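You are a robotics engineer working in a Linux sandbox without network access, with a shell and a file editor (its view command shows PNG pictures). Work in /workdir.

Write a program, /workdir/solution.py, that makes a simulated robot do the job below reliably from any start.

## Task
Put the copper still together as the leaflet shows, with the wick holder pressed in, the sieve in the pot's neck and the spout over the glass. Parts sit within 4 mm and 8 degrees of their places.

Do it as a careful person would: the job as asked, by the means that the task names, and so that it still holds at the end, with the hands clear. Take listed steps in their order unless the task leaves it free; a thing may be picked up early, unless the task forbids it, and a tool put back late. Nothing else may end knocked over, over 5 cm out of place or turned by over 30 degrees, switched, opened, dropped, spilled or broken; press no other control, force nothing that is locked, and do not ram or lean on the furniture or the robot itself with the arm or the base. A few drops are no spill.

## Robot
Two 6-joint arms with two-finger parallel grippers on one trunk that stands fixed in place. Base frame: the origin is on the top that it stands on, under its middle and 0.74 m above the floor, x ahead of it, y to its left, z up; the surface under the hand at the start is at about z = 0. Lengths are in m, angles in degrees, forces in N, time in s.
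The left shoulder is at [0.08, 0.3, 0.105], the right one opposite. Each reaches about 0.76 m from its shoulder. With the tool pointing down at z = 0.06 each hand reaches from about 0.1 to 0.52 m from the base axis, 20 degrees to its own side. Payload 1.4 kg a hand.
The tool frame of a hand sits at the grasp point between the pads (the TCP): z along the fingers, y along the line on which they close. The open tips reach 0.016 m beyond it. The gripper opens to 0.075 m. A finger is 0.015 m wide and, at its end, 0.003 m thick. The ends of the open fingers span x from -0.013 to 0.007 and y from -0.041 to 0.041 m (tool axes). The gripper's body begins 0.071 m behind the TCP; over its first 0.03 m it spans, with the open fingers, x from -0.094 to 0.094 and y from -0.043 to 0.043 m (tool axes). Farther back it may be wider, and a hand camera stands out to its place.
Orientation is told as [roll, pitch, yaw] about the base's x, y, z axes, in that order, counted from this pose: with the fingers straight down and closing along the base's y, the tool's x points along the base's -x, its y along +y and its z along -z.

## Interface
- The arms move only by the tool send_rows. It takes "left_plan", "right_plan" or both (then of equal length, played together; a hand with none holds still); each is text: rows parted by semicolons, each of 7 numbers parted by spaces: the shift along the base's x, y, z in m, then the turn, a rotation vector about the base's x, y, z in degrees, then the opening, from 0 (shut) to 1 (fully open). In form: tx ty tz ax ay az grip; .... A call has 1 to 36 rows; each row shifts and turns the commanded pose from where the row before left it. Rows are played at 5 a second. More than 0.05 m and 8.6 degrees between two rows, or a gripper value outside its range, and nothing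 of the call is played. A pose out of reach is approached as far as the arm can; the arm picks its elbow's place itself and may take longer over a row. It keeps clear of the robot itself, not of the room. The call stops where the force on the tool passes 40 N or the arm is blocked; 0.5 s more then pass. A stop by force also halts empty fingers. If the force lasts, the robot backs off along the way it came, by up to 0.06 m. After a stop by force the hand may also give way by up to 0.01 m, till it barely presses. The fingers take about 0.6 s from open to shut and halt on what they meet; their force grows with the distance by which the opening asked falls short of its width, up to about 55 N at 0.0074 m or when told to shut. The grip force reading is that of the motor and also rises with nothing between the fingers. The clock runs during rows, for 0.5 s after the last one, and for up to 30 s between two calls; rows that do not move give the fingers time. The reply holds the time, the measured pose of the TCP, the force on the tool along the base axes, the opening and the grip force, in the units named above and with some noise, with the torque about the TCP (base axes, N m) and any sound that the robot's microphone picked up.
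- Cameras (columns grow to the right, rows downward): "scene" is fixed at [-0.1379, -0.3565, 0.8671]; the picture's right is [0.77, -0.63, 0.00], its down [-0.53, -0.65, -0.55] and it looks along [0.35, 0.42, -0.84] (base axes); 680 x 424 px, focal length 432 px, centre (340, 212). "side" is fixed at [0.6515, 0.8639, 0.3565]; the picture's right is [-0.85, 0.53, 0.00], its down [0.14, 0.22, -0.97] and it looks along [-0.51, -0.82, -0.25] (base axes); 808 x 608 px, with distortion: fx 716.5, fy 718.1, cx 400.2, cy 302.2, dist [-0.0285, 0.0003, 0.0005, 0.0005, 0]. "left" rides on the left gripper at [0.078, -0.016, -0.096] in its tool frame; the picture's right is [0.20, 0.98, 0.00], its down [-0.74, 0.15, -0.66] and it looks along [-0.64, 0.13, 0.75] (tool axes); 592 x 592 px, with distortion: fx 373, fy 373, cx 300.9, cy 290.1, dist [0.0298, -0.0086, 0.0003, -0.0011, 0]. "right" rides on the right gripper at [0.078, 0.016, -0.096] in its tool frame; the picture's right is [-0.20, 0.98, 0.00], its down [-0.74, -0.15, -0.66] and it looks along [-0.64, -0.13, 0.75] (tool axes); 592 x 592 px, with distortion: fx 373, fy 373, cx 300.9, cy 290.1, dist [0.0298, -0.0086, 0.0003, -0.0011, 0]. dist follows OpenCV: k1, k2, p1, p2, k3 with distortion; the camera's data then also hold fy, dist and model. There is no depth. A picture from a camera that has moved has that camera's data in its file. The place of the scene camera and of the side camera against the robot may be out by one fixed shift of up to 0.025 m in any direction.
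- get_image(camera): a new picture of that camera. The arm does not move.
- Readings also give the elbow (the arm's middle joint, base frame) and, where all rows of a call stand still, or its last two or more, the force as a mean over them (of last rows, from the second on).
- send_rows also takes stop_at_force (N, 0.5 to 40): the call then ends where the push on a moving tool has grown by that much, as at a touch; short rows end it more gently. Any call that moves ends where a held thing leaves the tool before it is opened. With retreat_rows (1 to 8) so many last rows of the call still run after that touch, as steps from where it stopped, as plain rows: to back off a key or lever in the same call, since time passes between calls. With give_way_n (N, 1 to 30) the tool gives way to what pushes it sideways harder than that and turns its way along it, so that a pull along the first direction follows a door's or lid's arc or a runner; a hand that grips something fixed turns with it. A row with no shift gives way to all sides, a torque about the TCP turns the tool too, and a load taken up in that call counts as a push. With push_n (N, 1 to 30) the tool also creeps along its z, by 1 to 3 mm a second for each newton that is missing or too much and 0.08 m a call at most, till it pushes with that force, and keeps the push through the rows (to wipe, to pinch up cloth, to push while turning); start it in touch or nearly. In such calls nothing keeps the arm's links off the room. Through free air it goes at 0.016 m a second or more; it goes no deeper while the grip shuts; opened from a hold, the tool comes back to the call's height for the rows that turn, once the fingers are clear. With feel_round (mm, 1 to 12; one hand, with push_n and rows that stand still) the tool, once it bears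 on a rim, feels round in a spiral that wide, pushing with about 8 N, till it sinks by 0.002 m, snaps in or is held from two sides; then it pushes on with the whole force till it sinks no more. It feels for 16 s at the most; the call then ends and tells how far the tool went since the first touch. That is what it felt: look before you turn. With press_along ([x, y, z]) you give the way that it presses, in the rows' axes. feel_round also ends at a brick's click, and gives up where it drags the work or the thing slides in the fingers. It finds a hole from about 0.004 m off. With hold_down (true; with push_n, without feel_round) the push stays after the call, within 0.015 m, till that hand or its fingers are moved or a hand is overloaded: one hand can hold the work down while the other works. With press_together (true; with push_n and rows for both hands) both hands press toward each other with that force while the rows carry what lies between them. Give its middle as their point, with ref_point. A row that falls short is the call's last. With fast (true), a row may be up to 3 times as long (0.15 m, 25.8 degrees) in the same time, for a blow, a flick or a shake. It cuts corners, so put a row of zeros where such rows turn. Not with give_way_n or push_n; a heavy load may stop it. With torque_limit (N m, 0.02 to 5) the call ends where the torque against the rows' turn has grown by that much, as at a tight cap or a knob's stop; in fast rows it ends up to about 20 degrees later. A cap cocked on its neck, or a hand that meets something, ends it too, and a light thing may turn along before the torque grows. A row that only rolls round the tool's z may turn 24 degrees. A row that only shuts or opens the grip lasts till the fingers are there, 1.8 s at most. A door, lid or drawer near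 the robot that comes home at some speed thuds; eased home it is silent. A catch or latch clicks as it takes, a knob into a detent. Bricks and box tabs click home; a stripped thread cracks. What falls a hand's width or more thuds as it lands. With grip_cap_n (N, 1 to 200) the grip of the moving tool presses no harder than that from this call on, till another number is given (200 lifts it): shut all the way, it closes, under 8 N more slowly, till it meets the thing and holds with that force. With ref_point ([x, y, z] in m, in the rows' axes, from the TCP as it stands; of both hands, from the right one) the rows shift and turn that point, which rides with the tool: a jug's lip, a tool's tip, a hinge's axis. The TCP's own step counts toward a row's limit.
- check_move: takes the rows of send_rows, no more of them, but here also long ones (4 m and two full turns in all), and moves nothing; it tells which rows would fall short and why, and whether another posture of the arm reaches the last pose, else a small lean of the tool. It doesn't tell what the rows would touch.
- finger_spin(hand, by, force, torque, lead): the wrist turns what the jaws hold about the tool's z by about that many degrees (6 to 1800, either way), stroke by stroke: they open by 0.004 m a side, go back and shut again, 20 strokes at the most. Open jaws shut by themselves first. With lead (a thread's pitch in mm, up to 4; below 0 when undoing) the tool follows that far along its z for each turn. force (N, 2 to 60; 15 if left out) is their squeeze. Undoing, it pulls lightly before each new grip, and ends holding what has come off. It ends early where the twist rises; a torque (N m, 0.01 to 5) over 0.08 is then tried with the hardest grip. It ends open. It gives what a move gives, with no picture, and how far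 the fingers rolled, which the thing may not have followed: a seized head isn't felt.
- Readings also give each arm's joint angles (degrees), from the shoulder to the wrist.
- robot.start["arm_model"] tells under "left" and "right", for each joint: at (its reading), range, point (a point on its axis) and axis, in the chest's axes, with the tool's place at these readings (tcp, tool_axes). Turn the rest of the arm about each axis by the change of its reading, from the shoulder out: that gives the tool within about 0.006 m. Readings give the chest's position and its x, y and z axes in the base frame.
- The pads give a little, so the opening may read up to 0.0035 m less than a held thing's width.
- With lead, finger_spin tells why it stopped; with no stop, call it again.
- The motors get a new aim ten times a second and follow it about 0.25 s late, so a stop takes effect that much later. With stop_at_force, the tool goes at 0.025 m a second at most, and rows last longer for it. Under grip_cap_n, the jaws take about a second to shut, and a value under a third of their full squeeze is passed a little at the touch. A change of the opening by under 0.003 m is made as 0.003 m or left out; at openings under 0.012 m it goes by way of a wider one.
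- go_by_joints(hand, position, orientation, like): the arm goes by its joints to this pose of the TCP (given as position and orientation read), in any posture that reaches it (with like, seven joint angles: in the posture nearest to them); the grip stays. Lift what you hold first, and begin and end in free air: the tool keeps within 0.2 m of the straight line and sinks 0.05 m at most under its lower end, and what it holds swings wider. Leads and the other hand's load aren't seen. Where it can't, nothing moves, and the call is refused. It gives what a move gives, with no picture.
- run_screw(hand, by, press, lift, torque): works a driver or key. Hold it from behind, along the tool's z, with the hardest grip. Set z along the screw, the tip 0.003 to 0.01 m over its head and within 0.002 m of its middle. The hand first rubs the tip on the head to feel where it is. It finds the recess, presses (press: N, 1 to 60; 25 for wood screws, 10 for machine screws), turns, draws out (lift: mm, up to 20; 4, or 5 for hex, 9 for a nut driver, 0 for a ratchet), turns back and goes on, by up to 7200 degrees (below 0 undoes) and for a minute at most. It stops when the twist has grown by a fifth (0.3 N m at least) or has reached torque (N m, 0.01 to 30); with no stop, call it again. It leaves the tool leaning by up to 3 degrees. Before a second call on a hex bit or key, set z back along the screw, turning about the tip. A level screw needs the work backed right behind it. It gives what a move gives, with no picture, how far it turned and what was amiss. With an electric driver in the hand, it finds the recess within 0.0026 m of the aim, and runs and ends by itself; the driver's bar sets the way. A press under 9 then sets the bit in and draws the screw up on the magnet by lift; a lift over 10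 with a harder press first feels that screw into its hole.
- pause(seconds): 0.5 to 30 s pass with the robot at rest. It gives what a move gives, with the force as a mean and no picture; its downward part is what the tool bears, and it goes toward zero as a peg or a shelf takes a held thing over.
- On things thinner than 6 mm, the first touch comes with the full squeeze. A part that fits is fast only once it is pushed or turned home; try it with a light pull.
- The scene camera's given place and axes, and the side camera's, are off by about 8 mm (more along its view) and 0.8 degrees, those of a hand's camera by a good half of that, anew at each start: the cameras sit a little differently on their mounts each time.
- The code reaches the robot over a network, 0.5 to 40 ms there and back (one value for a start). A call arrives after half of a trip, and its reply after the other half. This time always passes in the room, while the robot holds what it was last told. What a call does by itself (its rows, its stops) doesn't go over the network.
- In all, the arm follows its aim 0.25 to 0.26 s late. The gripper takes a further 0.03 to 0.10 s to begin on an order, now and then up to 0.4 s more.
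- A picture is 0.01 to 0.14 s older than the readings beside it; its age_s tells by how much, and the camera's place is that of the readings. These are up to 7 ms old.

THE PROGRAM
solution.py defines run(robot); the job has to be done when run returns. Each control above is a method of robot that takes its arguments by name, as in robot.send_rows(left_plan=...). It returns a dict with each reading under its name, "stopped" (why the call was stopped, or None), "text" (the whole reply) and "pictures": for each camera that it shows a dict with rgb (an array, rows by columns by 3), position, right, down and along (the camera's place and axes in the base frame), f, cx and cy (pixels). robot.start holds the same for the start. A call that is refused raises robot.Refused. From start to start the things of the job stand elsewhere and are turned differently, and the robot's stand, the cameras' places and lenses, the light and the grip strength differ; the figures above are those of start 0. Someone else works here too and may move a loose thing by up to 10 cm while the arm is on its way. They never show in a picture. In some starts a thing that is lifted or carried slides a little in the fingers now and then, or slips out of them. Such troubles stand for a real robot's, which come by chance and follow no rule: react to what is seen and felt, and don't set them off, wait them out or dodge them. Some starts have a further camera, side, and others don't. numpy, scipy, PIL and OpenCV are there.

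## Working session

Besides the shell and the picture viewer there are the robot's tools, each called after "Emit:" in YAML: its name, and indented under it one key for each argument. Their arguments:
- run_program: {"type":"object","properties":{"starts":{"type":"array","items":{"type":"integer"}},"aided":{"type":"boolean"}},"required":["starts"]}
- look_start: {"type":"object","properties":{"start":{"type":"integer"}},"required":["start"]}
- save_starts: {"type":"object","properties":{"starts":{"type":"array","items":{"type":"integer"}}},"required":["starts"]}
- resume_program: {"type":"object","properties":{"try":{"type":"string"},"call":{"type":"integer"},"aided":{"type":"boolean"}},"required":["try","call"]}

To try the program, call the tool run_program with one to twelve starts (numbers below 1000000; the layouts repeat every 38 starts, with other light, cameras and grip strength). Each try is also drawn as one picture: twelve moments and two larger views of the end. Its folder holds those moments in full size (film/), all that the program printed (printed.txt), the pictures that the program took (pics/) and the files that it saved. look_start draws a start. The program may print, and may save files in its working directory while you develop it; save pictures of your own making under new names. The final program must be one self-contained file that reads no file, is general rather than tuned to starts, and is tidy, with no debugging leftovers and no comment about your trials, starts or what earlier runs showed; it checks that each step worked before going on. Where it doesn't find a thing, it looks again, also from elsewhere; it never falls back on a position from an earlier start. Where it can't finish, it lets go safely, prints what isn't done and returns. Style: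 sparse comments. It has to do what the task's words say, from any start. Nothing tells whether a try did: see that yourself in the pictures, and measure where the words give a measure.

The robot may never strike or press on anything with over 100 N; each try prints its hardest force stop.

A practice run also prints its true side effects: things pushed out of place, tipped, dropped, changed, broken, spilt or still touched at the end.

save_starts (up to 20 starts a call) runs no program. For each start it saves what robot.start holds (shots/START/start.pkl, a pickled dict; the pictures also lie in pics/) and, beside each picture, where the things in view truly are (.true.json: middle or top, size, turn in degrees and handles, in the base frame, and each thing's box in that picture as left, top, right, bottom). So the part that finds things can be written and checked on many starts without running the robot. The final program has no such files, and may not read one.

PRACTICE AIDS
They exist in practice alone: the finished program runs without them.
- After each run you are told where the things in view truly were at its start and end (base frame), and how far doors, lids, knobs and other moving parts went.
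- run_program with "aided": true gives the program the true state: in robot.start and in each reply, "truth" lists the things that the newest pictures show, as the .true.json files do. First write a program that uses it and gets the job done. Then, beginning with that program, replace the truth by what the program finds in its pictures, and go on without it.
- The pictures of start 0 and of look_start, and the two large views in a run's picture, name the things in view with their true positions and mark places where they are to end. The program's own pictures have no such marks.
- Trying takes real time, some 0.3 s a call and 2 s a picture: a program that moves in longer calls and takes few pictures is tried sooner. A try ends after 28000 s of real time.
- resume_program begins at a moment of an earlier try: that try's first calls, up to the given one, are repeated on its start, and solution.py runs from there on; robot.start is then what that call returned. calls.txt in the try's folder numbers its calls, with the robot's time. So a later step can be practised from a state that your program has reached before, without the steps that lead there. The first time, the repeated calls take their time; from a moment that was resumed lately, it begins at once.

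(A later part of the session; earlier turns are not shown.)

```bash
cd /workdir; cat src/g_sight.py src/f_net.py
```

```text
from f_net import *


# ---------------------------------------------------------------- fitting the models to a picture

ROWS = 448
NUMBER = {name: k for k, name in enumerate(SHAPES)}
OWNED = (OWNER[:, None] == np.arange(len(SHAPES))).astype(np.float32)
TURNS = {'board': 36, 'trivet': 24, 'pail': 18, 'pipe': 24}
TILTS = {'burner': (0, 90, 137, 180), 'wick': (90, 0, 62, 137), 'trivet': (0, 68, 180), 'pot': (0, 80, 118, 180),
         'sieve': (0, 113), 'column': (0, 90, 180), 'dome': (0, 70, 108), 'glass': (0, 90, 180), 'pail': (0, 90, 180),
         'coil': (90,), 'pipe': (0, 94), 'thermometer': (0, 57, 90, 180)}
ROLLS = {'trivet': (-30,), 'pail': (60, 120, 180, 240, 300), 'pipe': (87.3, -87.3)}
SPOUT, STAND = LABELS.index('pail spout'), [LABELS.index('board rim'), LABELS.index('board stand')]
STANDING = np.array([0.02, 0.02, 0.1 * MM, 0.002, 0.002, 0.2])
LYING = np.array([0.02, 0.02, 2 * MM, 0.2, 0.2, 0.2])
ANYHOW = np.array([0.02, 0.02, 0.02, 0.3, 0.3, 0.3])
Outline = namedtuple('Outline', 'body points along channels')
Match = namedtuple('Match', 'score worst area shown spout', defaults=(0, 0, 0, 0, 0))
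Find = namedtuple('Find', 'match pose doubt')
Probes = namedtuple('Probes', 'chance rays shares openness depth')


def sample(im, p, *channel):
    """Bilinear values of a picture at the points p (column, row)."""
    x, y = np.clip(p[..., 0], 0, im.shape[1] - 1.001), np.clip(p[..., 1], 0, im.shape[0] - 1.001)
    i, j = y.astype(int), x.astype(int)
    u, v = x - j, y - i
    return ((im[(i, j, *channel)] * (1 - u) + im[(i, j + 1, *channel)] * u) * (1 - v)
            + (im[(i + 1, j, *channel)] * (1 - u) + im[(i + 1, j + 1, *channel)] * u) * v)


def edgels(rgb):
    """Sub-pixel edge points: place, normal and contrast."""
    im = cv2.GaussianBlur(np.sqrt(rgb.astype(np.float32) / 255), (0, 0), 0.9)
    im = im @ np.array([[0.4, 1.3, 0.6], [0.5, -1.3, 0.6], [0.2, 0, -1.2]], np.float32)
    gx, gy = cv2.Scharr(im, -1, 1, 0, scale=1 / 32), cv2.Scharr(im, -1, 0, 1, scale=1 / 32)
    xx, yy, xy = ((a * b) @ np.ones(3, np.float32) for a, b in ((gx, gx), (gy, gy), (gx, gy)))
    size = np.sqrt((xx + yy + np.hypot(xx - yy, 2 * xy)) / 2)
    size[:4], size[-4:], size[:, :4], size[:, -4:] = 0, 0, 0, 0
    floor = max(0.005, 2.2 * float(np.median(size[::3, ::3])))
    y, x = np.nonzero(size > floor)
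    angle = np.arctan2(2 * xy[y, x], xx[y, x] - yy[y, x]) / 2
    n, p, mid = np.c_[np.cos(angle), np.sin(angle)], np.c_[x, y].astype(np.float32), size[y, x]
    step = n / abs(n).max(1, keepdims=True)
    a, b = sample(size, p - step), sample(size, p + step)
    ok = (mid > a) & (mid >= b) & (np.minimum(a, b) > 0)
    a, b, mid = np.log(a[ok]), np.log(b[ok]), np.log(mid[ok])
    return p[ok] + step[ok] * (0.5 * (a - b) / (a + b - 2 * mid - 1e-9))[:, None], n[ok], np.exp(mid) / floor


def doubled(n):
    return np.c_[n[:, 0] ** 2 - n[:, 1] ** 2, 2 * n[:, 0] * n[:, 1]]


def twists(frames):
    """Motions (shift at the origin, turn) per unit of each error, from frames at no error and at 1e-6 of each."""
    step = offset(frames[:1], frames[1:]) / 1e-6
    return np.c_[step[:, :3] + np.cross(frames[0, :3, 3], step[:, 3:]), step[:, 3:]].T


def attitudes(name, tilts):
    return [spin(1, angle * DEG) @ spin(2, roll * DEG) for angle in tilts
            for roll in (ROLLS.get(name, (0,)) if angle % 180 else (0,))]


def bulk(name):
    """The middle and the radius of what the thing is recognised by."""
    return (np.array([0.13, 0, 0.055]), 0.05) if name == 'board' else (SHAPES[name].centre, SHAPES[name].radius)


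def lowest(name, T):
    skin = SHAPES[name].skin
    return (T[..., 2, :3] @ skin[:, :3].T - skin[:, 3]).min(-1) + T[..., 2, 3]


class Sight:
    """A picture from a hand camera, and the means to bring the world into line with it."""

    def __init__(self, world, arm, shot, seated=()):
        self.world, self.arm, self.rng = world, arm, np.random.default_rng(0)
        self.focal, self.middle = shot['f'], np.array([shot['cx'], shot['cy']])
        K = np.array([[shot['f'], 0, shot['cx']], [0, shot.get('fy', shot['f']), shot['cy']], [0, 0, 1]])
        ideal = np.array([[shot['f'], 0, shot['cx']], [0, shot['f'], shot['cy']], [0, 0, 1]])
        self.size = np.array([shot['rgb'].shape[1], ROWS])
        maps = cv2.initUndistortRectifyMap(K, np.array(shot.get('dist', [0.0] * 5)), None, ideal, self.size, cv2.CV_32F)
        self.rgb = cv2.remap(shot['rgb'], *maps, cv2.INTER_LINEAR, borderMode=cv2.BORDER_REPLICATE)
        self.aim()
        chance = segment(self.rgb, layers()) * self.expected(seated)[..., OWNER]
        chance /= chance.sum(-1, keepdims=True)
        self.labels = chance.argmax(-1)
        self.chance = np.dstack([chance, chance @ OWNED, 0 * chance[..., 0]])
        self.edges = edgels(self.rgb)

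    def expected(self, seated):
        """How likely each thing is at each of the net's pixels: a well known part hardly shows up elsewhere."""
        world, odds = self.world, np.ones((len(SHAPES) + 1, *self.size[::-1] // 2), np.float32)
        for name in PARTS:
            if world.proof.get(name, 0) > 0.55 and not world.holder(name):
                odds[NUMBER[name]] = 0.01 if name in seated else 0.15
                if self.in_view(name):
                    pixels = self.project(apply(world.where(name), SHAPES[name].balls[:, :3]))
                    hull = cv2.convexHull((pixels / 2).astype(np.int32))
                    cv2.fillConvexPoly(odds[NUMBER[name]], hull, 1)
                    cv2.polylines(odds[NUMBER[name]], [hull], True, 1, int(min(20 + 3 * self.doubt(name), 200)))
        return odds.transpose(1, 2, 0)

    def aim(self):
        self.tool = self.arm.tool()
        self.camera = self.tool @ self.arm.lens()
        self.eye = self.camera[:3, 3]

    def rays(self, pixels):
        return unit(np.c_[(pixels - self.middle) / self.focal, np.ones(len(pixels))]) @ self.camera[:3, :3].T

    def project(self, points):
        v = (points - self.eye) @ self.camera[:3, :3]
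        return v[:, :2] / np.maximum(v[:, 2:], 0.01) * self.focal + self.middle

    def inside(self, pixels):
        return ((pixels > 4) & (pixels < self.size - 5)).all(1)

    def frame(self, body):
        return self.world.where(body) if body in SHAPES else fingers(self.tool, self.arm.gap)[body]

    def outlines(self, bodies):
        """The visible edge points of things (by name) and fingers (0, 1), and the net's channels on either side."""
        parts = []
        for k, body in enumerate(bodies):
            T = self.frame(body)
            eye = apply(inv(T), self.eye)
            for solid in SHAPES.get(body, FINGER).solids[:None if body in SHAPES else 2]:
                spacing = max(norm(solid.centre - eye) - 0.7 * solid.radius, 0.08) * 3 / self.focal
                points, along, out = solid.edges(eye, spacing)
                parts.append(np.c_[apply(T, points), along @ T[:3, :3].T, out @ T[:3, :3].T, np.full(len(points), k)])
        if not parts:
            return []
        parts = np.concatenate(parts)
        parts = parts[self.inside(self.project(parts[:, :3])) & (parts[:, 2] > -MM)]
        to = parts[:, :3] + 0.06 * MM * parts[:, 6:9] - self.eye
        parts = parts[(self.world.cast(self.eye, unit(to))[0] > norm(to) - 0.2 * MM)
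                      & ~self.world.behind_robot(self.arm, self.eye, unit(to), norm(to))]
        pixels, normals = self.place(parts[:, :3], parts[:, 3:6])
        sides = self.world.cast(self.eye, self.rays(np.r_[pixels - 1.2 * normals, pixels + 1.2 * normals]))[1].reshape(2, -1).T
        found = []
        for k, body in enumerate(bodies):
            mine, back = parts[:, 9] == k, inv(self.frame(body))
            if body in SHAPES:
                own, whole = OWNER[sides[mine]] == NUMBER[body], len(LABELS) + NUMBER[body]
            else:
                own, whole = sides[mine] == 1, 1
            channels = np.where(own.all(1, keepdims=True), sides[mine], np.where(own, whole, -1))
            if mine.sum() > 5:
                found.append(Outline(body, apply(back, parts[mine, :3]), parts[mine, 3:6] @ back[:3, :3].T, channels))
        return found

    def place(self, points, along):
        pixels = self.project(points)
        return pixels, unit(self.project(points + 1e-5 * along) - pixels)[:, ::-1] * [-1, 1]

    def to_labels(self, pixels, normals, channels, reach):
        """How far along each normal the net's labels change as the model's do, and how clearly."""
        steps = np.arange(-8, 9) * reach / 6
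        p = (pixels[:, None] + steps[:, None] * normals[:, None] - 0.5) / 2
        f = sample(self.chance, p, channels[:, :1]) - sample(self.chance, p, channels[:, 1:])
        fall, at = np.maximum(f[:, :-1] - f[:, 1:], 0), (steps[1:] + steps[:-1]) / 2
        smooth = fall[:, :-2] + 1.5 * fall[:, 1:-1] + fall[:, 2:]
        peak = 1 + (smooth * np.exp(-(at[1:-1] / reach) ** 2)).argmax(1)
        fall *= abs(np.arange(16) - peak[:, None]) <= max(1, 16 / reach)
        height = fall.sum(1)
        return fall @ at / (height + 1e-9), np.minimum(height, 1) ** 2

    def to_edges(self, pixels, normals, sigma):
        """The same for the edges in the picture, each of which goes to its nearest model point."""
        p, n, contrast = self.edges
        scale = 2 * (sigma + 1)
        far, to = cKDTree(np.c_[pixels, scale * doubled(normals)]).query(
            np.c_[p, scale * doubled(n)], distance_upper_bound=2.5 * sigma + 2)
        ok = np.isfinite(far)
        to = to[ok]
        miss = dot(p[ok] - pixels[to], normals[to])
        weight = np.minimum(contrast[ok] / 4, 1) * np.exp(-0.5 * (miss / sigma) ** 2 - (1 - dot(n[ok], normals[to]) ** 2) / 0.05)
        total = np.bincount(to, weight, len(pixels))
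        return np.bincount(to, weight * miss, len(pixels)) / (total + 1e-9), np.minimum(total / 3, 1)

    def motions(self, bodies):
        """For each body, how it moves against the camera with each number of the world's state."""
        world, found, tools = self.world, {}, {}
        for arm in {self.arm, *filter(None, map(world.holder, bodies))}:
            errors = arm.error + 1e-6 * np.eye(25, 24, -1)
            frames, tools[arm] = arm.tool(error=errors), np.zeros((6, len(world.cov)))
            tools[arm][:, world.slots[arm.hand]] = twists(frames)
            if arm is self.arm:
                camera = np.zeros((6, len(world.cov)))
                camera[:, world.slots[arm.hand]] = twists(frames @ arm.lens(errors))
        for body in bodies:
            arm = world.holder(body) if body in SHAPES else self.arm
            found[body] = (tools[arm] if arm else 0) - camera
            if body in SHAPES:
                frames = nudge(world.poses[body], 1e-6 * np.eye(7, 6, -1))
                found[body][:, world.slots[body]] = twists(arm.tool() @ frames if arm else frames)
        return found

    def rates(self, points, normals):
        """How far each point's image moves along its normal with each component of a motion."""
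        v = (points - self.eye) @ self.camera[:3, :3]
        g = self.focal / v[:, 2:] * np.c_[normals, -dot(normals, v[:, :2]) / v[:, 2]] @ self.camera[:3, :3].T
        return np.c_[g, np.cross(points, g)]

    def doubt(self, name):
        """The standard deviation of the thing's place in the picture, in pixels."""
        rows = self.rates(np.tile(self.world.centre(name), (2, 1)), np.eye(2)) @ self.motions([name])[name]
        return np.sqrt(np.trace(rows @ self.world.cov @ rows.T))

    def misfit(self, middle):
        """The covariance of the false motion that faults of a model make up, chiefly along the line of sight."""
        shifts = np.c_[np.r_[MISFIT[1] * np.eye(3), [MISFIT[2] * (middle - self.eye)]], np.zeros((4, 3))]
        modes = np.r_[shifts, MISFIT[3] * np.c_[np.cross(middle, np.eye(3)), np.eye(3)]]
        return modes.T @ modes

    def fit(self, bodies, rounds, cov, before=None):
        """Moves the world's state to suit the picture. A round is a reach for the labels and a sigma for the edges."""
        world = self.world
        before, x = before or (world.state(), np.zeros(len(cov)))
        motions, H = self.motions(bodies), 0 * cov
        for reach, sigma in rounds:
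            outlines = self.outlines(bodies)
            for _ in range(3 if outlines else 0):
                frames = [self.frame(o.body) for o in outlines]
                points = np.concatenate([apply(T, o.points) for T, o in zip(frames, outlines)])
                pixels, normals = self.place(points, np.concatenate([o.along @ T[:3, :3].T for T, o in zip(frames, outlines)]))
                channels = np.concatenate([o.channels for o in outlines])
                weight, pull = np.zeros((2, len(points)))
                some = channels[:, 0] != channels[:, 1]
                miss, clear = self.to_labels(pixels[some], normals[some], channels[some], reach)
                weight[some] = clear / (1 + (miss / (0.6 * reach - 1.3)) ** 2) ** 2 * min(0.1, 0.5 / reach) * LABEL_TRUST
                pull[some] = weight[some] * miss
                if sigma:
                    miss, clear = self.to_edges(pixels, normals, sigma)
                    weight, pull = weight + 0.18 * clear / sigma ** 2, pull + 0.18 * clear / sigma ** 2 * miss
                near = 1 / (1 + (MISFIT[0] * self.focal / norm(points - self.eye)) ** 2)
                rates, H, g, first = self.rates(points, normals), 0 * cov, 0 * x, 0
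                for o in outlines:
                    rows = slice(first, first := first + len(o.points))
                    share = {0: 0.3, 1: 0.3, 'leaflet': 0.3, 'board': 2}.get(o.body, 1) / (1 + len(o.points) / 300) * near[rows]
                    h = rates[rows].T * share * weight[rows] @ rates[rows]
                    cap = motions[o.body].T @ np.linalg.inv(np.eye(6) + h @ self.misfit(points[rows].mean(0)) * (sigma > 0))
                    H, g = H + cap @ h @ motions[o.body], g + cap @ (share * pull[rows] @ rates[rows])
                x = np.linalg.solve(np.eye(len(x)) + cov @ H, cov @ (g + H @ x))
                world.restore(before, x)
                self.aim()
        return (before, x), H

    # ------------------------------------------------------------ how well a pose suits the picture

    def probes(self, name, low, high):
        """Some of the net's pixels in a window, and how far each is open to the thing."""
        pad = 0.2 * (high - low).max() + 6
        (left, top), (right, bottom) = np.clip([low - pad, high + pad], 0, self.size - 1).astype(int) // 2
        labels = self.labels[top:bottom + 1, left:right + 1]
        strata = np.where(OWNER[labels] == NUMBER[name], labels, 0)
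        cells, shares = [], []
        for stratum in np.unique(strata):
            every = np.argwhere(strata == stratum)
            cells.append(every[self.rng.permutation(len(every))[:120 if stratum else 450]] + [top, left])
            shares.append(np.full(len(cells[-1]), 4 * len(every) / len(cells[-1])))
        cells, shares = np.concatenate(cells), np.concatenate(shares)
< truncated lines 268-283 >
...p.ones(len(kinds)), len(kinds)]
        middles = [unit((shares * mask[:, -1]) @ rays) for mask in (drawn, seen)]
        score, area = weights @ (both / either) / weights.sum(), shares @ drawn[:, -1]
        shown, spout = area / (shares / openness @ np.isfinite(t) + 1), (both * both / either)[:-1] @ (kinds == SPOUT)
        return Match(score, ((both + 25) / (either + 25)).min(), area, shown, spout), middles

    def extent(self, name, T):
        balls = SHAPES[name].balls[:, :3]
        pixels = self.project(apply(T, balls))
        return pixels.min(0), pixels.max(0), self.inside(pixels).mean()

    def check(self, name):
        T = self.world.where(name)
        low, high, inside = self.extent(name, T)
        if (high < 0).any() or (low > self.size).any() or (apply(T, SHAPES[name].centre) - self.eye) @ self.camera[:3, 2] < 0.02:
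            return Match(worst=1)
        match = self.match(name, T, self.probes(name, low, high))[0]
        return match._replace(shown=match.shown * inside)

    def level(self, rays, height):
        return self.eye + rays * np.minimum((height - self.eye[2]) / np.minimum(rays[..., 2:], -1e-3), 2)

    def blob(self, name):
        """The pixels of the largest patch that the net takes for the thing, or for the board's stand."""
        mask = (self.chance[..., STAND if name == 'board' else [len(LABELS) + NUMBER[name]]].sum(-1) > 0.5).astype(np.uint8)
        if name not in self.world.last_seen:
            spots = self.level(self.rays(2.0 * np.c_[columns, rows]), bulk(name)[0][2])
            mask[rows, columns] = self.world.on_table(spots, 0.3 if name in FIXTURES else 0.1)
        if mask.sum() < 14:
            return None
        patches = cv2.connectedComponents(cv2.dilate(mask, np.ones((3 + int(mask.sum() ** 0.5 / 2),) * 2, np.uint8)))[1] * mask
        pixels = 2 * np.argwhere(patches == 1 + np.bincount(patches.ravel())[1:].argmax())[:, ::-1] + 0.5
        return pixels if len(pixels) >= 14 else None

    def guesses(self, name, tilts, floor, pixels, probes):
        """Poses under the patch, best first: at rest on a floor of that height, or else as far off as its size tells."""
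        sight, found = self.rays(pixels.mean(0)[None])[0], []
        area = probes.shares @ probes.chance[:, len(LABELS) + NUMBER[name]]
        for R in attitudes(name, tilts):
            count = TURNS.get(name, 1) if abs(R[2, 2]) > 0.999 else 16
            yaws = np.arange(count) * 2 * np.pi / count / (3 if name == 'trivet' and count > 16 else 1)
            for yaw in heading(self.world.where('board')) + np.array([-0.15, 0, 0.15]) if name == 'leaflet' else yaws:
                T = spin(2, yaw) @ R
                T = shift(UP * ((floor or 0) - lowest(name, T))) @ T
                centre = apply(T, bulk(name)[0])
                T = shift((self.level(sight, centre[2]) - centre) * [1, 1, 0]) @ T
                for _ in range({'board': 0, 'leaflet': 5}.get(name, 2)):
                    match, (drawn, seen) = self.match(name, T, probes)
                    if match.area > 0 and floor is None:
                        T = shift(norm(apply(T, bulk(name)[0]) - self.eye) * (seen * np.sqrt(match.area / area) - drawn)) @ T
                    elif match.area > 0:
                        T = shift((self.level(seen, centre[2]) - self.level(drawn, centre[2])) * [1, 1, 0]) @ T
                found.append((self.match(name, T, probes)[0].score, T))
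        found = [T for _, T in sorted(found, key=lambda pair: -pair[0]) if norm(T[:3, 3] - self.eye) < 0.8]
        if name == 'coil':
            return [T @ spin(2, turn) for T in found[:2] for turn in np.arange(3) * 2 * np.pi / 3]
        return found[:3]

    def polish(self, name, T, doubt, probes, modes=None):
        """Fits the thing alone, from T on. It may move by its doubt, or else in the given ways."""
        world, before, cov = self.world, self.world.state(), 0 * self.world.cov
        world.poses[name], cov[world.block(name)] = T, np.diag(doubt ** 2) if modes is None else modes.T @ modes
        low, high, _ = self.extent(name, world.where(name))
        self.fit([name], [(np.clip((high - low).max() / 6, 6, 30), 0), (6, 0)], cov)
        found = Find(self.match(name, world.where(name), probes)[0], world.poses[name], doubt)
        world.restore(before)
        return found

    def locate(self, name, pixels):
        """The pose that suits the patch best. Unlikely ones have to suit it clearly better."""
        window = (0 * self.size, self.size) if name in FIXTURES else (pixels.min(0), pixels.max(0))
        probes, best, tilts = self.probes(name, *window), Find(Match(), None, None), TILTS.get(name, (0,))
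        if name == 'pipe':
            ways = [((0,), 10.5 * MM, 0), (tilts[1:], 0, 0.03)]
        else:
            ways = [(tilts, 0, 0)] if name in ('wick', 'thermometer') else [(tilts[:1], 0, 0), (tilts[1:], 0, 0.03)]
        if name in self.world.last_seen and name in PARTS:
            ways.append(({*tilts, 0, 30, 60, 150}, None, 0.04))
        for some, floor, margin in ways:
            if best.match.score > 0.88 - margin:
                break
            found = [self.polish(name, T, ANYHOW if floor is None else rest_doubt(name, T), probes)
                     for T in self.guesses(name, some, floor, pixels, probes)]
            for find in sorted(found, key=lambda find: -find.match.score):
                if find.match.score > best.match.score + margin and lowest(name, find.pose) > -8 * MM:
                    best = find
                    break
        return best

    def regain(self, name, old):
        """Seeks the load anew between the fingers, in which it may have swung or slid. Returns a better pose, or None."""
        world, down, starts = self.world, -self.tool[2, :3] * [1, 0, 1], [self.world.poses[name]]
        probes = self.probes(name, *(self.extent(name, world.where(name))[:2] if old.score > 0.5 else (0 * self.size, self.size)))
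        if old.score <= 0.5:
            starts = [shift(slid * down + PADS) @ spin(1, swung * DEG) @ shift(-PADS) @ starts[0]
                      for swung in range(-90, 91, 15) for slid in (0, 8 * MM, 16 * MM)]
            starts.sort(key=lambda T: -self.match(name, self.tool @ T, probes)[0].score)
        best = max((self.polish(name, T, None, probes, wobble(T, self.tool, 2 if old.score > 0.5 else 5)) for T in starts[:4]),
                   key=lambda find: find.match.score)
        now = self.match(name, world.where(name), probes)[0].score
        return best.pose if best.match.score > max(now + 0.02 + 0.1 * (1 - now), 0.55) else None

    # ------------------------------------------------------------ taking the picture in

    def in_view(self, name):
        T, shape = self.world.where(name), SHAPES[name]
        v = apply(inv(self.camera) @ T, shape.centre)
        return norm(v) - shape.radius < 0.65 and v[2] > 0.8 * abs(v[:2]).max() - 1.5 * shape.radius

    def rough(self, names, before):
        """Brings the middles of the things onto those of their patches."""
        world, (state, x) = self.world, before
        doubts = {name: self.doubt(name) for name in names}
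        names = [name for name in names if doubts[name] > 3 and name != 'leaflet']
        for _ in range(2 if names else 0):
            motions, H, g = self.motions(names), 0 * world.cov, 0 * x
            for name in names:
                T, gate = world.where(name), min(3 * doubts[name], 70)
                low, high, shown = self.extent(name, T)
                if shown < 0.5:
                    continue
                probes = self.probes(name, low - gate, high + gate)
                match, middles = self.match(name, T, probes)
                drawn, seen = self.project(self.eye + np.array(middles))
                area = probes.shares @ probes.chance[:, len(LABELS) + NUMBER[name]]
                if match.area > 60 and 0.45 < area / match.area < 2.2 and norm(seen - drawn) < gate + 8:
                    rows = self.rates(np.tile(world.centre(name), (2, 1)), np.eye(2)) @ motions[name]
                    weight = 1 / (2 + np.sqrt(area) * (0.05 + 0.3 * abs(np.log(area / match.area)))) ** 2
                    H, g = H + weight * rows.T @ rows, g + weight * (seen - drawn) @ rows
            x = np.linalg.solve(np.eye(len(x)) + world.cov @ H, world.cov @ (g + H @ x))
            world.restore(state, x)
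            self.aim()
        return (state, x), max([doubts[name] for name in names], default=0)

    def better(self, name, old):
        """A pose that suits the picture clearly better than the known one, or None."""
        world, pixels, (centre, radius) = self.world, self.blob(name), bulk(name)
        if pixels is None or (old.score > 0.2 and len(pixels) < 70) or (name == 'leaflet' and 'board' not in world.poses):
            return None
        spot = self.level(self.rays(pixels.mean(0)[None])[0], centre[2])
        if 0.25 < np.sqrt(4 * len(pixels)) * norm(spot - self.eye) / self.focal / radius < 2.4:
            world.clues[name] = spot
        elif name not in world.last_seen or len(pixels) < 70:
            return None
        if name in PARTS and not self.inside(np.r_[pixels - 1, pixels + 1]).all() and old.score > 0.2:
            return None
        match, T, _ = found = self.locate(name, pixels)
        if match.score < max(0.6, old.score + 0.06) or match.shown < 0.35 or not self.framed(name, T):
            return None
        if name in world.poses and proof(match) < world.proof[name]:
            if proof(match) < 0.5 or (old.shown < 0.5 and norm(apply(T, SHAPES[name].centre) - world.centre(name)) > 0.14):
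                return None
        return found

    def framed(self, name, T):
        """Whether the picture holds enough of the thing to tell its pose."""
        if name == 'leaflet':
            corners = SHAPES[name].solids[0].corners
            corners = apply(T, corners[corners[:, 2] == 0] + 0.02 * UP)
            return (self.inside(self.project(corners)) & unhidden(self.world, self.arm, self.eye, corners, [name])).any()
        return self.extent(name, T)[2] > 0.7

    def absorb(self, search=SHAPES):
        """Updates the world from the picture, seeking these things anew if need be. Returns how each thing matches."""
        world = self.world
        world.loosen(self.arm.hand, ARM_DOUBT * np.repeat([0.01, 0.25], [18, 6]))
        names = [name for name in world.poses if self.in_view(name)]
        hand, before = [] if self.arm.load else [0, 1], (world.state(), np.zeros(len(world.cov)))
        if world.cov.diagonal()[world.slots[self.arm.hand][6]] > (2 * MM) ** 2:
            before, _ = self.fit(hand, [(40, 0), (20, 0), (8, 0)], world.cov, before)
        before, doubt = self.rough(names, before)
        before, _ = self.fit(names + hand, [(30, 0), (16, 0), (7, 0)][-1 - (doubt > 5) - (doubt > 15):], world.cov, before)
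        matches, rounds = {name: self.check(name) for name in names}, [(6, 2), (4, 1.2)]
        for name in search:
            old, slot = matches.get(name, Match()), world.slots[name]
            if name == self.arm.load and old.score < 0.9 and (T := self.regain(name, old)) is not None:
                before[1][slot] = step = offset(before[0][1][name], T)
                world.shake(name, np.r_[[2 * step], wobble(T, self.tool, apart(T, before[0][1][name]) / (5 * MM))])
                world.poses[name] = T
            elif not world.holder(name) and (old.score < 0.75 or old.worst < 0.35) and (found := self.better(name, old)):
                world.put(name, found.pose, found.doubt * [10, 10, 1, 1, 1, 1])
                world.spout_seen &= name != 'pail'
                before[0][1][name], before[1][slot], rounds = found.pose, 0, [(14, 0), (7, 0), *rounds[-2:]]
                if name == 'board':
                    before, _ = self.fit([name, *hand], [(40, 0), (25, 0)], world.cov, before)
            else:
                continue
            matches[name] = self.check(name)
        names = [name for name, match in matches.items() if match.score > 0.45]
        _, H = self.fit(names + hand, rounds, world.cov, before)
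        cov = np.linalg.solve(np.eye(len(H)) + world.cov @ H, world.cov)
        world.cov = (cov + cov.T) / 2
        for name in names:
            matches[name] = self.check(name)
            world.proof[name] = max(world.proof[name], proof(matches[name]))
            world.spout_seen |= matches[name].spout > 25
            world.loosen(name, [0.08 * MM, 0.08 * MM, 0, 0, 0, 0.0003])
        return matches


def proof(match):
    return match.score * min(1, np.sqrt(match.area / 600), match.shown / 0.7)


def rest_doubt(name, T):
    if name == 'leaflet':
        return np.array([0.03, 0.03, 2 * MM, 0.01, 0.01, 0.2])
    if name == 'pipe' and T[2, 2] > 0.9:
        return np.array([0.02, 0.02, 0.5 * MM, 0.015, 0.015, 0.2])
    return STANDING if abs(T[2, 2]) > 0.999 else LYING


LABEL_TRUST = 1.0
MISFIT = [0.2 * MM, 0.15 * MM, 0.015, 0.1 * DEG]
from e_motion import *


# ---------------------------------------------------------------- telling the parts in a picture

def fold(x):
    h, w, c = x.shape
    return x.reshape(h // 2, 2, w // 2, 2, c).swapaxes(1, 2).reshape(h // 2, w // 2, 4 * c)


def unfold(x):
    h, w, c = x.shape
    return x.reshape(h, w, 2, 2, c // 4).swapaxes(1, 2).reshape(2 * h, 2 * w, c // 4)


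def double(x):
    return x.repeat(2, 0).repeat(2, 1)


def relu(x):
    return np.maximum(x, 0)


def convolve(x, weights):
    """A 1 x 1 or 3 x 3 convolution; the last row of the weights is the bias."""
    h, w, c = x.shape
    if len(weights) == c + 1:
        return (x.reshape(-1, c) @ weights[:-1] + weights[-1]).reshape(h, w, -1)
    flat, size = np.pad(x, ((1, 2), (1, 1), (0, 0))).reshape(-1, c), h * (w + 2)
    flat = np.concatenate([flat[k:len(flat) - 2 + k] for k in range(3)], 1)
    y = sum(flat[k * (w + 2):][:size] @ weights[3 * c * k:3 * c * (k + 1)] for k in range(3))
    return y.reshape(h, w + 2, -1)[:, :w] + weights[-1]


def segment(rgb, layers):
    """A small U-Net: the chance of each label, at half the picture's size."""
    layers = iter(layers)

    def conv(x):
        return convolve(x, next(layers))

    h, w = rgb.shape[:2]
    x = np.pad(rgb, ((0, -h % 32), (0, -w % 32), (0, 0)), 'edge').astype(np.float32) / 64 - 2
    skips = [relu(conv(fold(x)))]
    for blocks in (1, 2, 1, 2):
        x = relu(conv(fold(skips[-1])))
        for _ in range(blocks):
            x = x + relu(conv(x))
        skips.append(x)
    for skip in skips[3:0:-1]:
        x = relu(double(conv(x)) + skip)
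        x = x + relu(conv(x))
    x = conv(relu(unfold(conv(x)) + conv(skips[0])))[:h // 2, :w // 2]
    x = np.exp(x - x.max(-1, keepdims=True))
    return x / x.sum(-1, keepdims=True)


@cache
def layers():
    import os, pickle
    return pickle.load(open(os.environ.get('NET', '/workdir/data/w.pkl'), 'rb'))
```

```bash
cd /workdir; cat src/a_kin.py src/b_geom.py; cat dev/wrap.py dev/slips.py solution.py
```

```text
"""Puts the copper still together with two arms and their hand cameras."""
import base64
import zlib
from collections import Counter, namedtuple
from functools import cache, cached_property
from itertools import takewhile

import cv2
import numpy as np
from scipy.sparse.csgraph import dijkstra
from scipy.spatial import ConvexHull, cKDTree
from scipy.spatial.transform import Rotation

MM, DEG = 1e-3, np.pi / 180
UP = np.array([0.0, 0.0, 1.0])
FAR = 0.05


class Trouble(Exception):
    """A step did not go as planned."""


class Lost(Exception):
    """The job cannot be finished."""


# ---------------------------------------------------------------- poses

def dot(a, b):
    return (a * b).sum(-1)


def norm(v):
    return np.linalg.norm(v, axis=-1)


def unit(v):
    v = np.asarray(v, float)
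    return v / np.maximum(norm(v), 1e-12)[..., None]


def pose(R=None, p=(0, 0, 0)):
    p = np.asarray(p, float)
    R = np.eye(3) if R is None else np.asarray(R, float)
    T = np.zeros(np.broadcast_shapes(R.shape[:-2], p.shape[:-1]) + (4, 4))
    T[..., :3, :3], T[..., :3, 3], T[..., 3, 3] = R, p, 1
    return T


def shift(p):
    return pose(None, p)


def spin(axis, angle):
    """Turns about the x, y or z axis (0, 1, 2)."""
    c, s, i, j = np.cos(angle), np.sin(angle), (axis + 1) % 3, (axis + 2) % 3
    T = np.zeros(np.shape(angle) + (4, 4)) + np.eye(4)
    T[..., i, i], T[..., i, j], T[..., j, i], T[..., j, j] = c, -s, s, c
    return T


def inv(T):
    R = T[..., :3, :3].swapaxes(-1, -2)
    return pose(R, -(R @ T[..., :3, 3:])[..., 0])


def apply(T, points):
    return np.asarray(points) @ T[..., :3, :3].swapaxes(-1, -2) + (T[..., None, :3, 3] if T.ndim > 2 else T[:3, 3])


def nudge(T, step):
    """T shifted by step[:3] and turned about its origin by step[3:], both in the outer axes."""
    return pose(Rotation.from_rotvec(step[..., 3:]).as_matrix() @ T[..., :3, :3], T[..., :3, 3] + step[..., :3])


def offset(A, B):
    """The step that nudges A to B."""
    turn = Rotation.from_matrix(B[..., :3, :3] @ A[..., :3, :3].swapaxes(-1, -2)).as_rotvec()
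    return np.concatenate([B[..., :3, 3] - A[..., :3, 3], turn], -1)


def apart(A, B):
    """How much two poses differ, as a length: a degree counts as half a millimetre."""
    return norm(offset(A, B) / [1, 1, 1, 35, 35, 35])


def small(step):
    return nudge(np.eye(4), np.asarray(step, float))


def tilt(T):
    return np.arccos(np.clip(T[..., 2, 2], -1, 1))


def heading(T):
    return np.arctan2(T[1, 0] - T[0, 1], T[0, 0] + T[1, 1])


# ---------------------------------------------------------------- kinematics

SIDE = {'left': 1.0, 'right': -1.0}
DOWN = np.diag([-1.0, 1.0, -1.0])
UPPER, FORE, FORE_BEND, WRIST, TOOL_Z, TOOL_X = 0.264, 0.25224, 13.76 * DEG, 0.074, 0.1663, 0.044
LIMITS = DEG * np.array([[-145, -80, 42, -88, -80, -118], [145, 110, 165, 88, 80, 118]])
FULL = 0.075


def foot(hand):
    return np.array([0.06, 0.3 * SIDE[hand], 0.105])


def links(q):
    """Frames of the upper arm, forearm, wrist and tool, from the arm's foot."""
    q = np.moveaxis(np.asarray(q, float), -1, 0)
    upper = spin(2, q[0]) @ shift([0.02, 0, 0]) @ spin(1, q[1])
    fore = upper @ shift([0, 0, UPPER]) @ spin(1, q[2])
    wrist = fore @ shift([-FORE * np.sin(FORE_BEND), 0, FORE * np.cos(FORE_BEND)]) @ spin(1, q[3])
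    tool = wrist @ shift([0, 0, WRIST]) @ spin(0, -q[4]) @ spin(2, q[5]) @ shift([TOOL_X, 0, TOOL_Z])
    return upper, fore, wrist, tool


def joints(T):
    """Joint angles for tool poses given from the arm's foot; out of reach, the elbow is straight."""
    x, z = T[..., :3, 0], T[..., :3, 2]
    knuckle = T[..., :3, 3] - TOOL_Z * z - TOOL_X * x
    q0 = np.arctan2(knuckle[..., 1], knuckle[..., 0])
    out = np.stack([np.cos(q0), np.sin(q0), 0 * q0], -1)
    across = np.cross(UP, out)
    pitch = np.arctan2(dot(z, out), z[..., 2]) % (2 * np.pi)
    r, h = dot(knuckle, out) - 0.02 - WRIST * np.sin(pitch), knuckle[..., 2] - WRIST * np.cos(pitch)
    bend = np.arccos(np.clip((r * r + h * h - UPPER ** 2 - FORE ** 2) / (2 * UPPER * FORE), -1, 1))
    q1 = np.arctan2(r, h) - np.arctan2(FORE * np.sin(bend), UPPER + FORE * np.cos(bend))
    x0 = out * np.cos(pitch)[..., None] - UP * np.sin(pitch)[..., None]
    return np.stack([q0, q1, bend + FORE_BEND, pitch - q1 - bend - FORE_BEND,
                     np.arcsin(np.clip(dot(z, across), -1, 1)), np.arctan2(dot(x, np.cross(z, x0)), dot(x, x0))], -1)


def room(q):
    """How far the joints are from their limits and the wrist from the base axis, as an angle."""
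    elbow, pitch = q[..., 1] + q[..., 2], q[..., 1:4].sum(-1)
    out = 0.02 + UPPER * np.sin(q[..., 1]) + FORE * np.sin(elbow - FORE_BEND) + WRIST * np.sin(pitch)
    return np.minimum(np.minimum(q - LIMITS[0], LIMITS[1] - q).min(-1), 4 * (out - 0.06))


def read_pose(reply, hand):
    R = Rotation.from_euler('xyz', reply[hand + '_orientation'], degrees=True).as_matrix() @ DOWN
    return pose(R, reply[hand + '_position'])


def mount(hand):
    s = SIDE[hand]
    u, _, vt = np.linalg.svd([[0.2031 * s, -0.7389, -0.6425], [0.9792, 0.1533 * s, 0.1333 * s], [0, -0.6562, 0.7546]])
    return pose(u @ vt, [0.078, -0.016 * s, -0.096])
from a_kin import *


# ---------------------------------------------------------------- solids

def spread(counts):
    """For runs of the given lengths: the run of each element and the fraction along it."""
    counts = np.maximum(np.ceil(counts), 1).astype(int)
    run = np.repeat(np.arange(len(counts)), counts)
    return run, (np.arange(len(run)) - (np.cumsum(counts) - counts)[run] + 0.5) / counts[run]


def bezier(points, count):
    a, b, c, d = np.array(points, float)
    t = np.linspace(0, 1, count)[:, None]
    return (1 - t) ** 3 * a + 3 * t * (1 - t) ** 2 * b + 3 * t * t * (1 - t) * c + t ** 3 * d


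class Lathe:
    """A turned solid about z. Profile rows: radius, height (mm) and the label of the faces from there on."""

    def __init__(self, profile, at=(0, 0, 0), notch=0.0):
        self.rz = np.array([p[:2] for p in profile], float) * MM
        self.at, self.notch, self.labels = np.array(at, float) * MM, notch * MM, []
        for p in profile[:-1]:
            self.labels.append(p[2] if len(p) > 2 else self.labels[-1])
        self.step = np.diff(self.rz, axis=0)
        self.normal = unit(self.step[:, ::-1] * [1, -1])
        middle = (self.rz[:, 1].min() + self.rz[:, 1].max()) / 2
        self.centre, self.radius = self.at + middle * UP, norm(self.rz - [0, middle]).max()

    def kept(self, x, y):
        return (x < 0) | (abs(y) >= self.notch)

    def place(self, rz, turn):
        return np.c_[rz[:, 0] * np.cos(turn), rz[:, 0] * np.sin(turn), rz[:, 1]]

    def hit(self, eye, rays):
        o = eye - self.at
        (r0, z0), (dr, dz) = self.rz[:-1].T, self.step.T
        flat = abs(dz) < 1e-7
        slope = dr / np.where(flat, 1, dz)
        aa, ab = dot(rays[:, :2], rays[:, :2])[:, None], (rays[:, :2] @ o[:2])[:, None]
        rise = rays[:, 2:] + 1e-12
        a, b = r0 + slope * (o[2] - z0), slope * rise
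        A, B = aa - b * b, ab - a * b
        disc = B * B - A * (o[:2] @ o[:2] - a * a)
        t = (-B - np.sign(dz) * np.sqrt(np.maximum(disc, 0))) / (A + 1e-18)
        u = np.where(disc > 0, (o[2] + t * rise - z0) / np.where(flat, 1, dz), -1)
        t[:, flat] = (z0[flat] - o[2]) / rise
        r2 = o[:2] @ o[:2] + t[:, flat] * (2 * ab + t[:, flat] * aa)
        u[:, flat] = (np.sqrt(np.maximum(r2, 0)) - r0[flat]) / dr[flat]
        ok = (u >= 0) & (u <= 1) & (t > 0)
        if self.notch:
            ok &= self.kept(o[0] + t * rays[:, :1], o[1] + t * rays[:, 1:2])
        t[~ok] = np.inf
        return t.min(1), t.argmin(1)

    def edges(self, eye, spacing):
        """Points on the creases and the outline, their directions and the outward normals there."""
        o = eye - self.at
        far, bearing = np.hypot(o[0], o[1]), np.arctan2(o[1], o[0])
        (r, z), n, before = self.rz[:-1].T, self.normal, np.roll(self.normal, 1, 0)
        i, u = spread(2 * np.pi * r / spacing)
        turn = 2 * np.pi * u
        view = np.c_[far * np.cos(turn - bearing) - r[i], o[2] - z[i]]
        front, front_before = dot(view, n[i]) > 0, dot(view, before[i]) > 0
        crease = (dot(n, before) < 0.8) | (np.array(self.labels) != np.roll(self.labels, 1))
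        ok = (r[i] > 0) & ((front != front_before) | (front & crease[i]))
        i, turn = i[ok], turn[ok]
        c = (r - n[:, 1] * (o[2] - z) / (n[:, 0] + 1e-12)) / (far + 1e-12)
        j, u = spread(norm(self.step) / spacing)
        j, u = j[abs(c[j]) < 1], u[abs(c[j]) < 1]
        side = bearing + np.r_[np.arccos(c[j]), -np.arccos(c[j])]
        j, u = np.tile(j, 2), np.tile(u, 2)
        points = self.place(np.r_[self.rz[i], self.rz[j] + u[:, None] * self.step[j]], np.r_[turn, side])
        along = np.r_[np.c_[-np.sin(turn), np.cos(turn), 0 * turn], unit(self.place(self.step[j], side))]
        out = self.place(np.r_[unit(n + before)[i], n[j]], np.r_[turn, side])
        ok = self.kept(points[:, 0], points[:, 1])
        return points[ok] + self.at, along[ok], out[ok]

    @cached_property
    def field(self):
        cell, corner = 0.5 * MM, np.array([0, self.rz[:, 1].min() - FAR])
        solid = np.zeros(((self.rz.max(0) + FAR - corner) / cell + 2).astype(int)[::-1], np.uint8)
        cv2.fillPoly(solid, [np.rint((self.rz - corner) / cell).astype(np.int32)], 1)
        inside, outside = (cv2.distanceTransform(m, cv2.DIST_L2, cv2.DIST_MASK_PRECISE) for m in (solid, 1 - solid))
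        return cell, corner[1], (outside - inside) * cell

    def distance(self, points):
        cell, low, field = self.field
        x, y, z = (points - self.at).T
        row = np.clip((z - low) / cell + 0.5, 0, len(field) - 1).astype(int)
        return field[row, np.minimum(np.hypot(x, y) / cell + 0.5, field.shape[1] - 1).astype(int)]

    def balls(self, spacing):
        j, u = spread(norm(self.step) / spacing)
        rz = self.rz[j] + (u - u[np.searchsorted(j, j)])[:, None] * self.step[j]
        i, u = spread(2 * np.pi * rz[:, 0] / spacing)
        return np.c_[self.place(rz[i], 2 * np.pi * u) + self.at, 0 * u]


class Tube:
    """A round tube along a path (mm)."""

    def __init__(self, path, thickness, label):
        self.path, self.bore, self.labels = np.array(path, float) * MM, thickness * MM / 2, [label]
        self.beads = self.middle(0.4 * self.bore)
        self.tree = cKDTree(self.beads)
        self.centre = (self.path.min(0) + self.path.max(0)) / 2
        self.radius = norm(self.path - self.centre).max() + self.bore

    def middle(self, spacing):
        length = np.r_[0, np.cumsum(norm(np.diff(self.path, axis=0)))]
        s = np.linspace(0, length[-1], int(length[-1] / spacing) + 2)
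        return np.stack([np.interp(s, length, a) for a in self.path.T], 1)

    def hit(self, eye, rays):
        c = self.beads - eye
        mid = rays @ c.T
        i, j = np.nonzero(mid > np.sqrt(np.maximum(dot(c, c) - self.bore ** 2, 0)))
        t = np.full(len(rays), np.inf)
        np.minimum.at(t, i, mid[i, j] - np.sqrt(np.maximum(mid[i, j] ** 2 - dot(c, c)[j] + self.bore ** 2, 0)))
        return t, np.zeros(len(t), int)

    def edges(self, eye, spacing):
        mid = self.middle(spacing)
        along = unit(np.gradient(mid, axis=0))
        view = eye - mid - along * dot(eye - mid, along)[:, None]
        lean = np.minimum(self.bore / norm(view), 1)[:, None]
        side = np.cross(along, unit(view)) * np.sqrt(1 - lean ** 2)
        out = np.r_[unit(view) * lean + side, unit(view) * lean - side]
        return np.r_[mid, mid] + self.bore * out, np.r_[along, along], out

    def distance(self, points):
        return self.tree.query(points, distance_upper_bound=2 * FAR)[0] - self.bore

    def balls(self, spacing):
        mid = self.middle(spacing)
        return np.c_[mid, np.full(len(mid), self.bore)]


class Hull:
    """The convex hull of some corners (mm)."""

    def __init__(self, corners, label):
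        self.corners, self.labels = np.array(corners, float) * MM, [label]
        hull = ConvexHull(self.corners)
        self.planes = np.unique(hull.equations.round(9), axis=0)
        n = hull.equations[:, :3]
        sides = np.array([(*np.delete(hull.simplices[f], k), f, g) for f in range(len(n))
                          for k, g in enumerate(hull.neighbors[f]) if f < g and n[f] @ n[g] < 0.9999])
        self.ends, self.faces = sides[:, :2], n[sides[:, 2:]]
        self.centre = (self.corners.min(0) + self.corners.max(0)) / 2
        self.radius = norm(self.corners - self.centre).max()

    def hit(self, eye, rays):
        rate = rays @ self.planes[:, :3].T + 1e-15
        t = -(self.planes[:, :3] @ eye + self.planes[:, 3]) / rate
        near, far = np.where(rate < 0, t, -np.inf).max(1), np.where(rate > 0, t, np.inf).min(1)
        return np.where((near < far) & (near > 0), near, np.inf), np.zeros(len(t), int)

    def edges(self, eye, spacing):
        a, b = self.corners[self.ends.T]
        front = dot(self.faces, (eye - a)[:, None]) > 0
        shown = (front[:, 0] != front[:, 1]) | (front[:, 0] & (dot(self.faces[:, 0], self.faces[:, 1]) < 0.8))
        i, u = spread(norm(b - a) / spacing)
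        i, u = i[shown[i]], u[shown[i]]
        return a[i] + (b - a)[i] * u[:, None], unit(b - a)[i], unit(self.faces.sum(1))[i]

    def distance(self, points):
        return (self.planes[:, :3] @ points.T + self.planes[:, 3:]).max(0)

    def balls(self, spacing):
        return np.c_[self.corners, np.zeros(len(self.corners))]


def box(xs, ys, zs, label=''):
    return Hull([(x, y, z) for x in xs for y in ys for z in zs], label)


class Shape:
    """Some solids that make one body."""

    def __init__(self, *solids):
        self.solids = solids
        self.skin = points = np.concatenate([s.balls(5 * MM) for s in solids])
        self.low, self.high = (points[:, :3] - points[:, 3:]).min(0), (points[:, :3] + points[:, 3:]).max(0)
        self.centre = (self.low + self.high) / 2
        self.radius = (norm(points[:, :3] - self.centre) + points[:, 3]).max() + MM

    @cached_property
    def balls(self):
        spacing = 4 * MM + self.radius / 7
        balls = np.concatenate([s.balls(spacing) for s in self.solids])
        balls = balls[np.argsort(-norm(balls[:, :3] - self.centre))]
        return balls[np.unique(np.rint(balls[:, :3] / spacing), axis=0, return_index=True)[1]]

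    @cached_property
    def classes(self):
        return [np.array([LABELS.index(label) for label in s.labels]) for s in self.solids]

    def cast(self, T, eye, rays):
        """Distance to the first face that each ray meets, and the class of that face."""
        eye, rays = apply(inv(T), eye), rays @ T[:3, :3]
        best, kind = np.full(len(rays), np.inf), np.zeros(len(rays), int)
        for solid, classes in zip(self.solids, self.classes):
            c = solid.centre - eye
            mid = rays @ c
            near = np.flatnonzero((c @ c - mid * mid < solid.radius ** 2) & (mid > -solid.radius))
            if len(near):
                t, face = solid.hit(eye, rays[near])
                nearer = t < best[near]
                best[near[nearer]], kind[near[nearer]] = t[nearer], classes[face[nearer]]
        return best, kind

    def distance(self, points):
        return np.min([s.distance(points) for s in self.solids], 0)
"""Development only: runs the job with a log, snapshots and errors against the truth."""
import os; os.environ.setdefault('OPENBLAS_NUM_THREADS','1')
from truth import *
import still,pickle,time,traceback,functools,resource,glob,builtins
cv2.setNumThreads(1)
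np.set_printoptions(precision=1,suppress=True,linewidth=250)
LOG=[None]
def log(*a):
    LOG[0]=LOG[0] or open('log.txt','a')
    builtins.print(*a,file=LOG[0],flush=True)
def say(*a): log('!!',*a)
still.print=say
class Spy:
    def __init__(s,robot): s.r=robot; s.start=robot.start; s.Refused=robot.Refused; s.n=0; s.pics=0; s.truth=robot.start.get('truth'); s.t=0; s.known={}
    def __getattr__(s,k):
        f=getattr(s.r,k)
        def call(**kw):
            s.n+=1; r=f(**kw)
            if k=='get_image': s.pics+=1; s.truth=r.get('truth'); s.shot=r['pictures'][kw['camera']]; s.known.update({NAMES[t['name']]:t for t in s.truth or [] if t['name'] in NAMES})
            else:
                s.t=r.get('t',s.t)
                if r.get('stopped'): log('   STOP',r['stopped'])
                if 'out of reach' in r['text']: log('   REACH',[l for l in r['text'].split('\n') if 'reach' in l][0][:300],[(np.array(r[h+'_joint angles'])).round().tolist() for h in SIDE])
                extra=[l for l in r['text'].split('\n') if 'sound' in l or 'heard' in l]
                if extra: log('   SOUND',extra)
            return r
        return call
def mid(n): return np.array([{'pail':.013,'pipe':.065}.get(n,0),0,(SHAPES[n].high[2])/2])
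def errors(w,truth,names):
    out=[]
    for t in truth or []:
        n=NAMES.get(t['name'])
        if n in names and n in w.poses and n!='leaflet':
            T=w.where(n); out.append('%s%s/%.1f(%.1f)'%(n[:4],(1e3*(apply(T,mid(n))-t['centre'])).round(1),tilt(T)/DEG,t['tilt']))
    return ' '.join(out)
class Logged(Job):
    focus=None
    def __getstate__(s): return {k:v for k,v in s.__dict__.items() if k not in('robot','reply')}
    def look(s,arm,*a,**k):
        w=s.world; before=pickle.dumps(w); t=time.process_time(); known=set(w.poses)
        m=super().look(arm,*a,**k); r=s.robot
        os.makedirs('looks',exist_ok=True)
        pickle.dump(dict(before=before,after=pickle.dumps(w),hand=arm.hand,done=list(s.done),truth=r.truth,call=r.n,shot={k:v for k,v in r.shot.items() if k!='rgb'}),open('looks/%03d.pkl'%r.pics,'wb'))
        names=[s.focus,SEATS[s.focus][0]] if s.focus else list(set(w.poses)-known)
        log('  pic',r.pics,'c%d'%r.n,arm.hand[0],'%.1fs'%(time.process_time()-t),' '.join('%s:%.2f/%d'%(n[:4],m[n].score,m[n].area) for n in m if n in names or (m[n].score<.5 and m[n].area>100)),'|',errors(w,r.truth,names))
        return m
    def advance(s,name,*a):
        s.focus=name; os.makedirs('snaps',exist_ok=True); pickle.dump(s,open('snaps/%04d_%s.pkl'%(s.robot.n,name),'wb'))
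        log('ADVANCE',name,'call',s.robot.n,'t %.0f'%s.robot.t,'cpu %.0f'%time.process_time()); return super().advance(name,*a)
def traced(name):
    f=getattr(Job,name)
    def g(s,*a,**k):
        log(' ',name,*[x if isinstance(x,str) else x.hand if isinstance(x,Arm) else '' for x in a]); return f(s,*a,**k)
    setattr(Logged,name,g)
for n in('pick','lay','insert','release','inspect','press','drop','review','forget'):
    if hasattr(Job,n): traced(n)
_plan=still.next_move
def planned(world,name,*a):
    t=time.process_time(); m=_plan(world,name,*a)
    log('  plan',m.name,m.arm.hand,'w %.0f gap %.0f d %.0f'%(m.width*1e3,m.gap*1e3,m.depth*1e3),'lay' if m.lay_by else 'seat','lean',None if m.take is None else round(180-tilt(m.take)/DEG),round(180-tilt(m.leave)/DEG),'%.1fs'%(time.process_time()-t)); return m
still.next_move=planned
def finish(job):
    w=job.world; pickle.dump(job,open('end.pkl','wb'))
    print('t %.0f calls %d pics %d cpu %.0f MB %d'%(job.robot.t,job.robot.n,job.robot.pics,time.process_time(),resource.getrusage(0).ru_maxrss/1e3),'todo',[n for n in PARTS if n not in job.done][:3])
def align(w,tr):
    n=[k for k in tr if k in w.poses and k!='leaflet']; A=np.array([apply(w.where(k),mid(k)) for k in n]); B=np.array([tr[k]['centre'] for k in n])
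    R=Rotation.align_vectors((B-B.mean(0))*[1,1,0],(A-A.mean(0))*[1,1,0])[0]; E=R.apply(A-A.mean(0))-(B-B.mean(0))
    return ' '.join('%s %.0f/%.0f'%(k[:4],1e3*norm(e),tilt(w.where(k))/DEG-tr[k]['tilt']) for k,e in zip(n,E) if norm(e)>.0025 or abs(tilt(w.where(k))/DEG-tr[k]['tilt'])>5)
def survey(robot):
    spy=Spy(robot); job=Logged(spy)
    try:
        for arm in job.world.arms.values(): job.glide(arm,[DEG*np.array([0,15,70,70,0,0]),REST])
        job.find(FIXTURES,list(SHAPES))
    except Exception: log(traceback.format_exc()); print(traceback.format_exc()[-300:])
    print('off:',align(job.world,spy.known),'weak',{k:round(v,2) for k,v in job.world.proof.items() if v<.55}); finish(job)
def run(robot,snap=None):
    spy=Spy(robot)
    if snap:
        job=pickle.load(open(snap,'rb')); job.robot=spy; job.reply=robot.start
    else: job=Logged(spy)
    try: job.work()
    except Exception: log(traceback.format_exc()); print(traceback.format_exc()[-400:])
    finish(job)
"""Development only: the job, with some parts let fall on their way."""
from wrap import *
import wrap
class Slippy(Logged):
    def insert(s,name,move):
        if name not in s.todrop: return super().insert(name,move)
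        s.todrop.remove(name); arm,w,rng=move.arm,s.world,s.rng; load=(name,w.poses[name])
        goal=arm.solve(shift((headroom(name)+.015)*UP)@move.leave); s.make_way(arm,goal[None])
        P=np.array([arm.q]+(route(w,arm,goal,arm.gap,rng) or [])); D=np.r_[0,np.cumsum(travel(P[1:],P[:-1]))]; u=rng.uniform(.2,.7)*D[-1]
        s.glide(arm,[*P[1:][D[1:]<u],np.array([np.interp(u,D,x) for x in P.T])],.6)
        if name in('burner','trivet','sieve','column','dome','glass','pail'):
            n=4000; tool=spin(2,rng.uniform(-2,2,n))@spin(1,rng.uniform(-1.9,.9,n))@spin(0,rng.normal(0,.8,n))@pose(DOWN)@spin(2,rng.uniform(-2,2,n))
            T=tool@load[1]; T[:,:3,3]+=w.centre(name)*[1,1,0]+rng.normal(0,.05,(n,3))*[1,1,0]-apply(T,SHAPES[name].centre[None])[:,0]
            T[:,2,3]+=rng.uniform(.02,.07,n)-lowest(name,T); q=arm.solve(T@inv(load[1])); ok=(room(q)>.08)&(abs(tool[:,2,1])<.4)&w.on_table(T[:,:3,3],-.08)
            q=q[ok][np.argsort(abs(tilt(T[ok])-rng.choice([85,100,150])*DEG))][:300]
            for g in q[w.clearance(arm,q,FULL,load=load)>.012][:3] if len(q) else []:
                try: s.go(arm,g); break
                except Trouble as t:
                    log('!!',t)
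                    if not arm.load: raise
        log('HARNESS',name,'tilt %.0f at'%(tilt(w.where(name))/DEG),w.centre(name)*1e3)
        Driver.play(s,arm,[s.aimed(arm)]*4,FULL); s.drop(arm)
        raise Trouble('harness let the %s fall'%name)
def run(robot,snap=None,todrop=None):
    spy=Spy(robot); k=int(os.getcwd().split('start')[-1]) if 'start' in os.getcwd() else 0
    if snap: job=pickle.load(open(snap,'rb')); job.robot=spy; job.reply=robot.start
    else: job=Slippy(spy); job.todrop=list(todrop(k))
    try: job.work()
    except Exception: log(traceback.format_exc()); print(traceback.format_exc()[-400:])
    finish(job)
import sys; sys.path.insert(0,'/workdir/dev')
import slips
D={215:'burner dome pipe',216:'sieve glass thermometer',217:'trivet column pail',219:'wick dome coil pipe',220:'column glass pipe',221:'sieve pail pot'}
def run(robot): slips.run(robot,todrop=lambda k:D.get(k,'').split())
```

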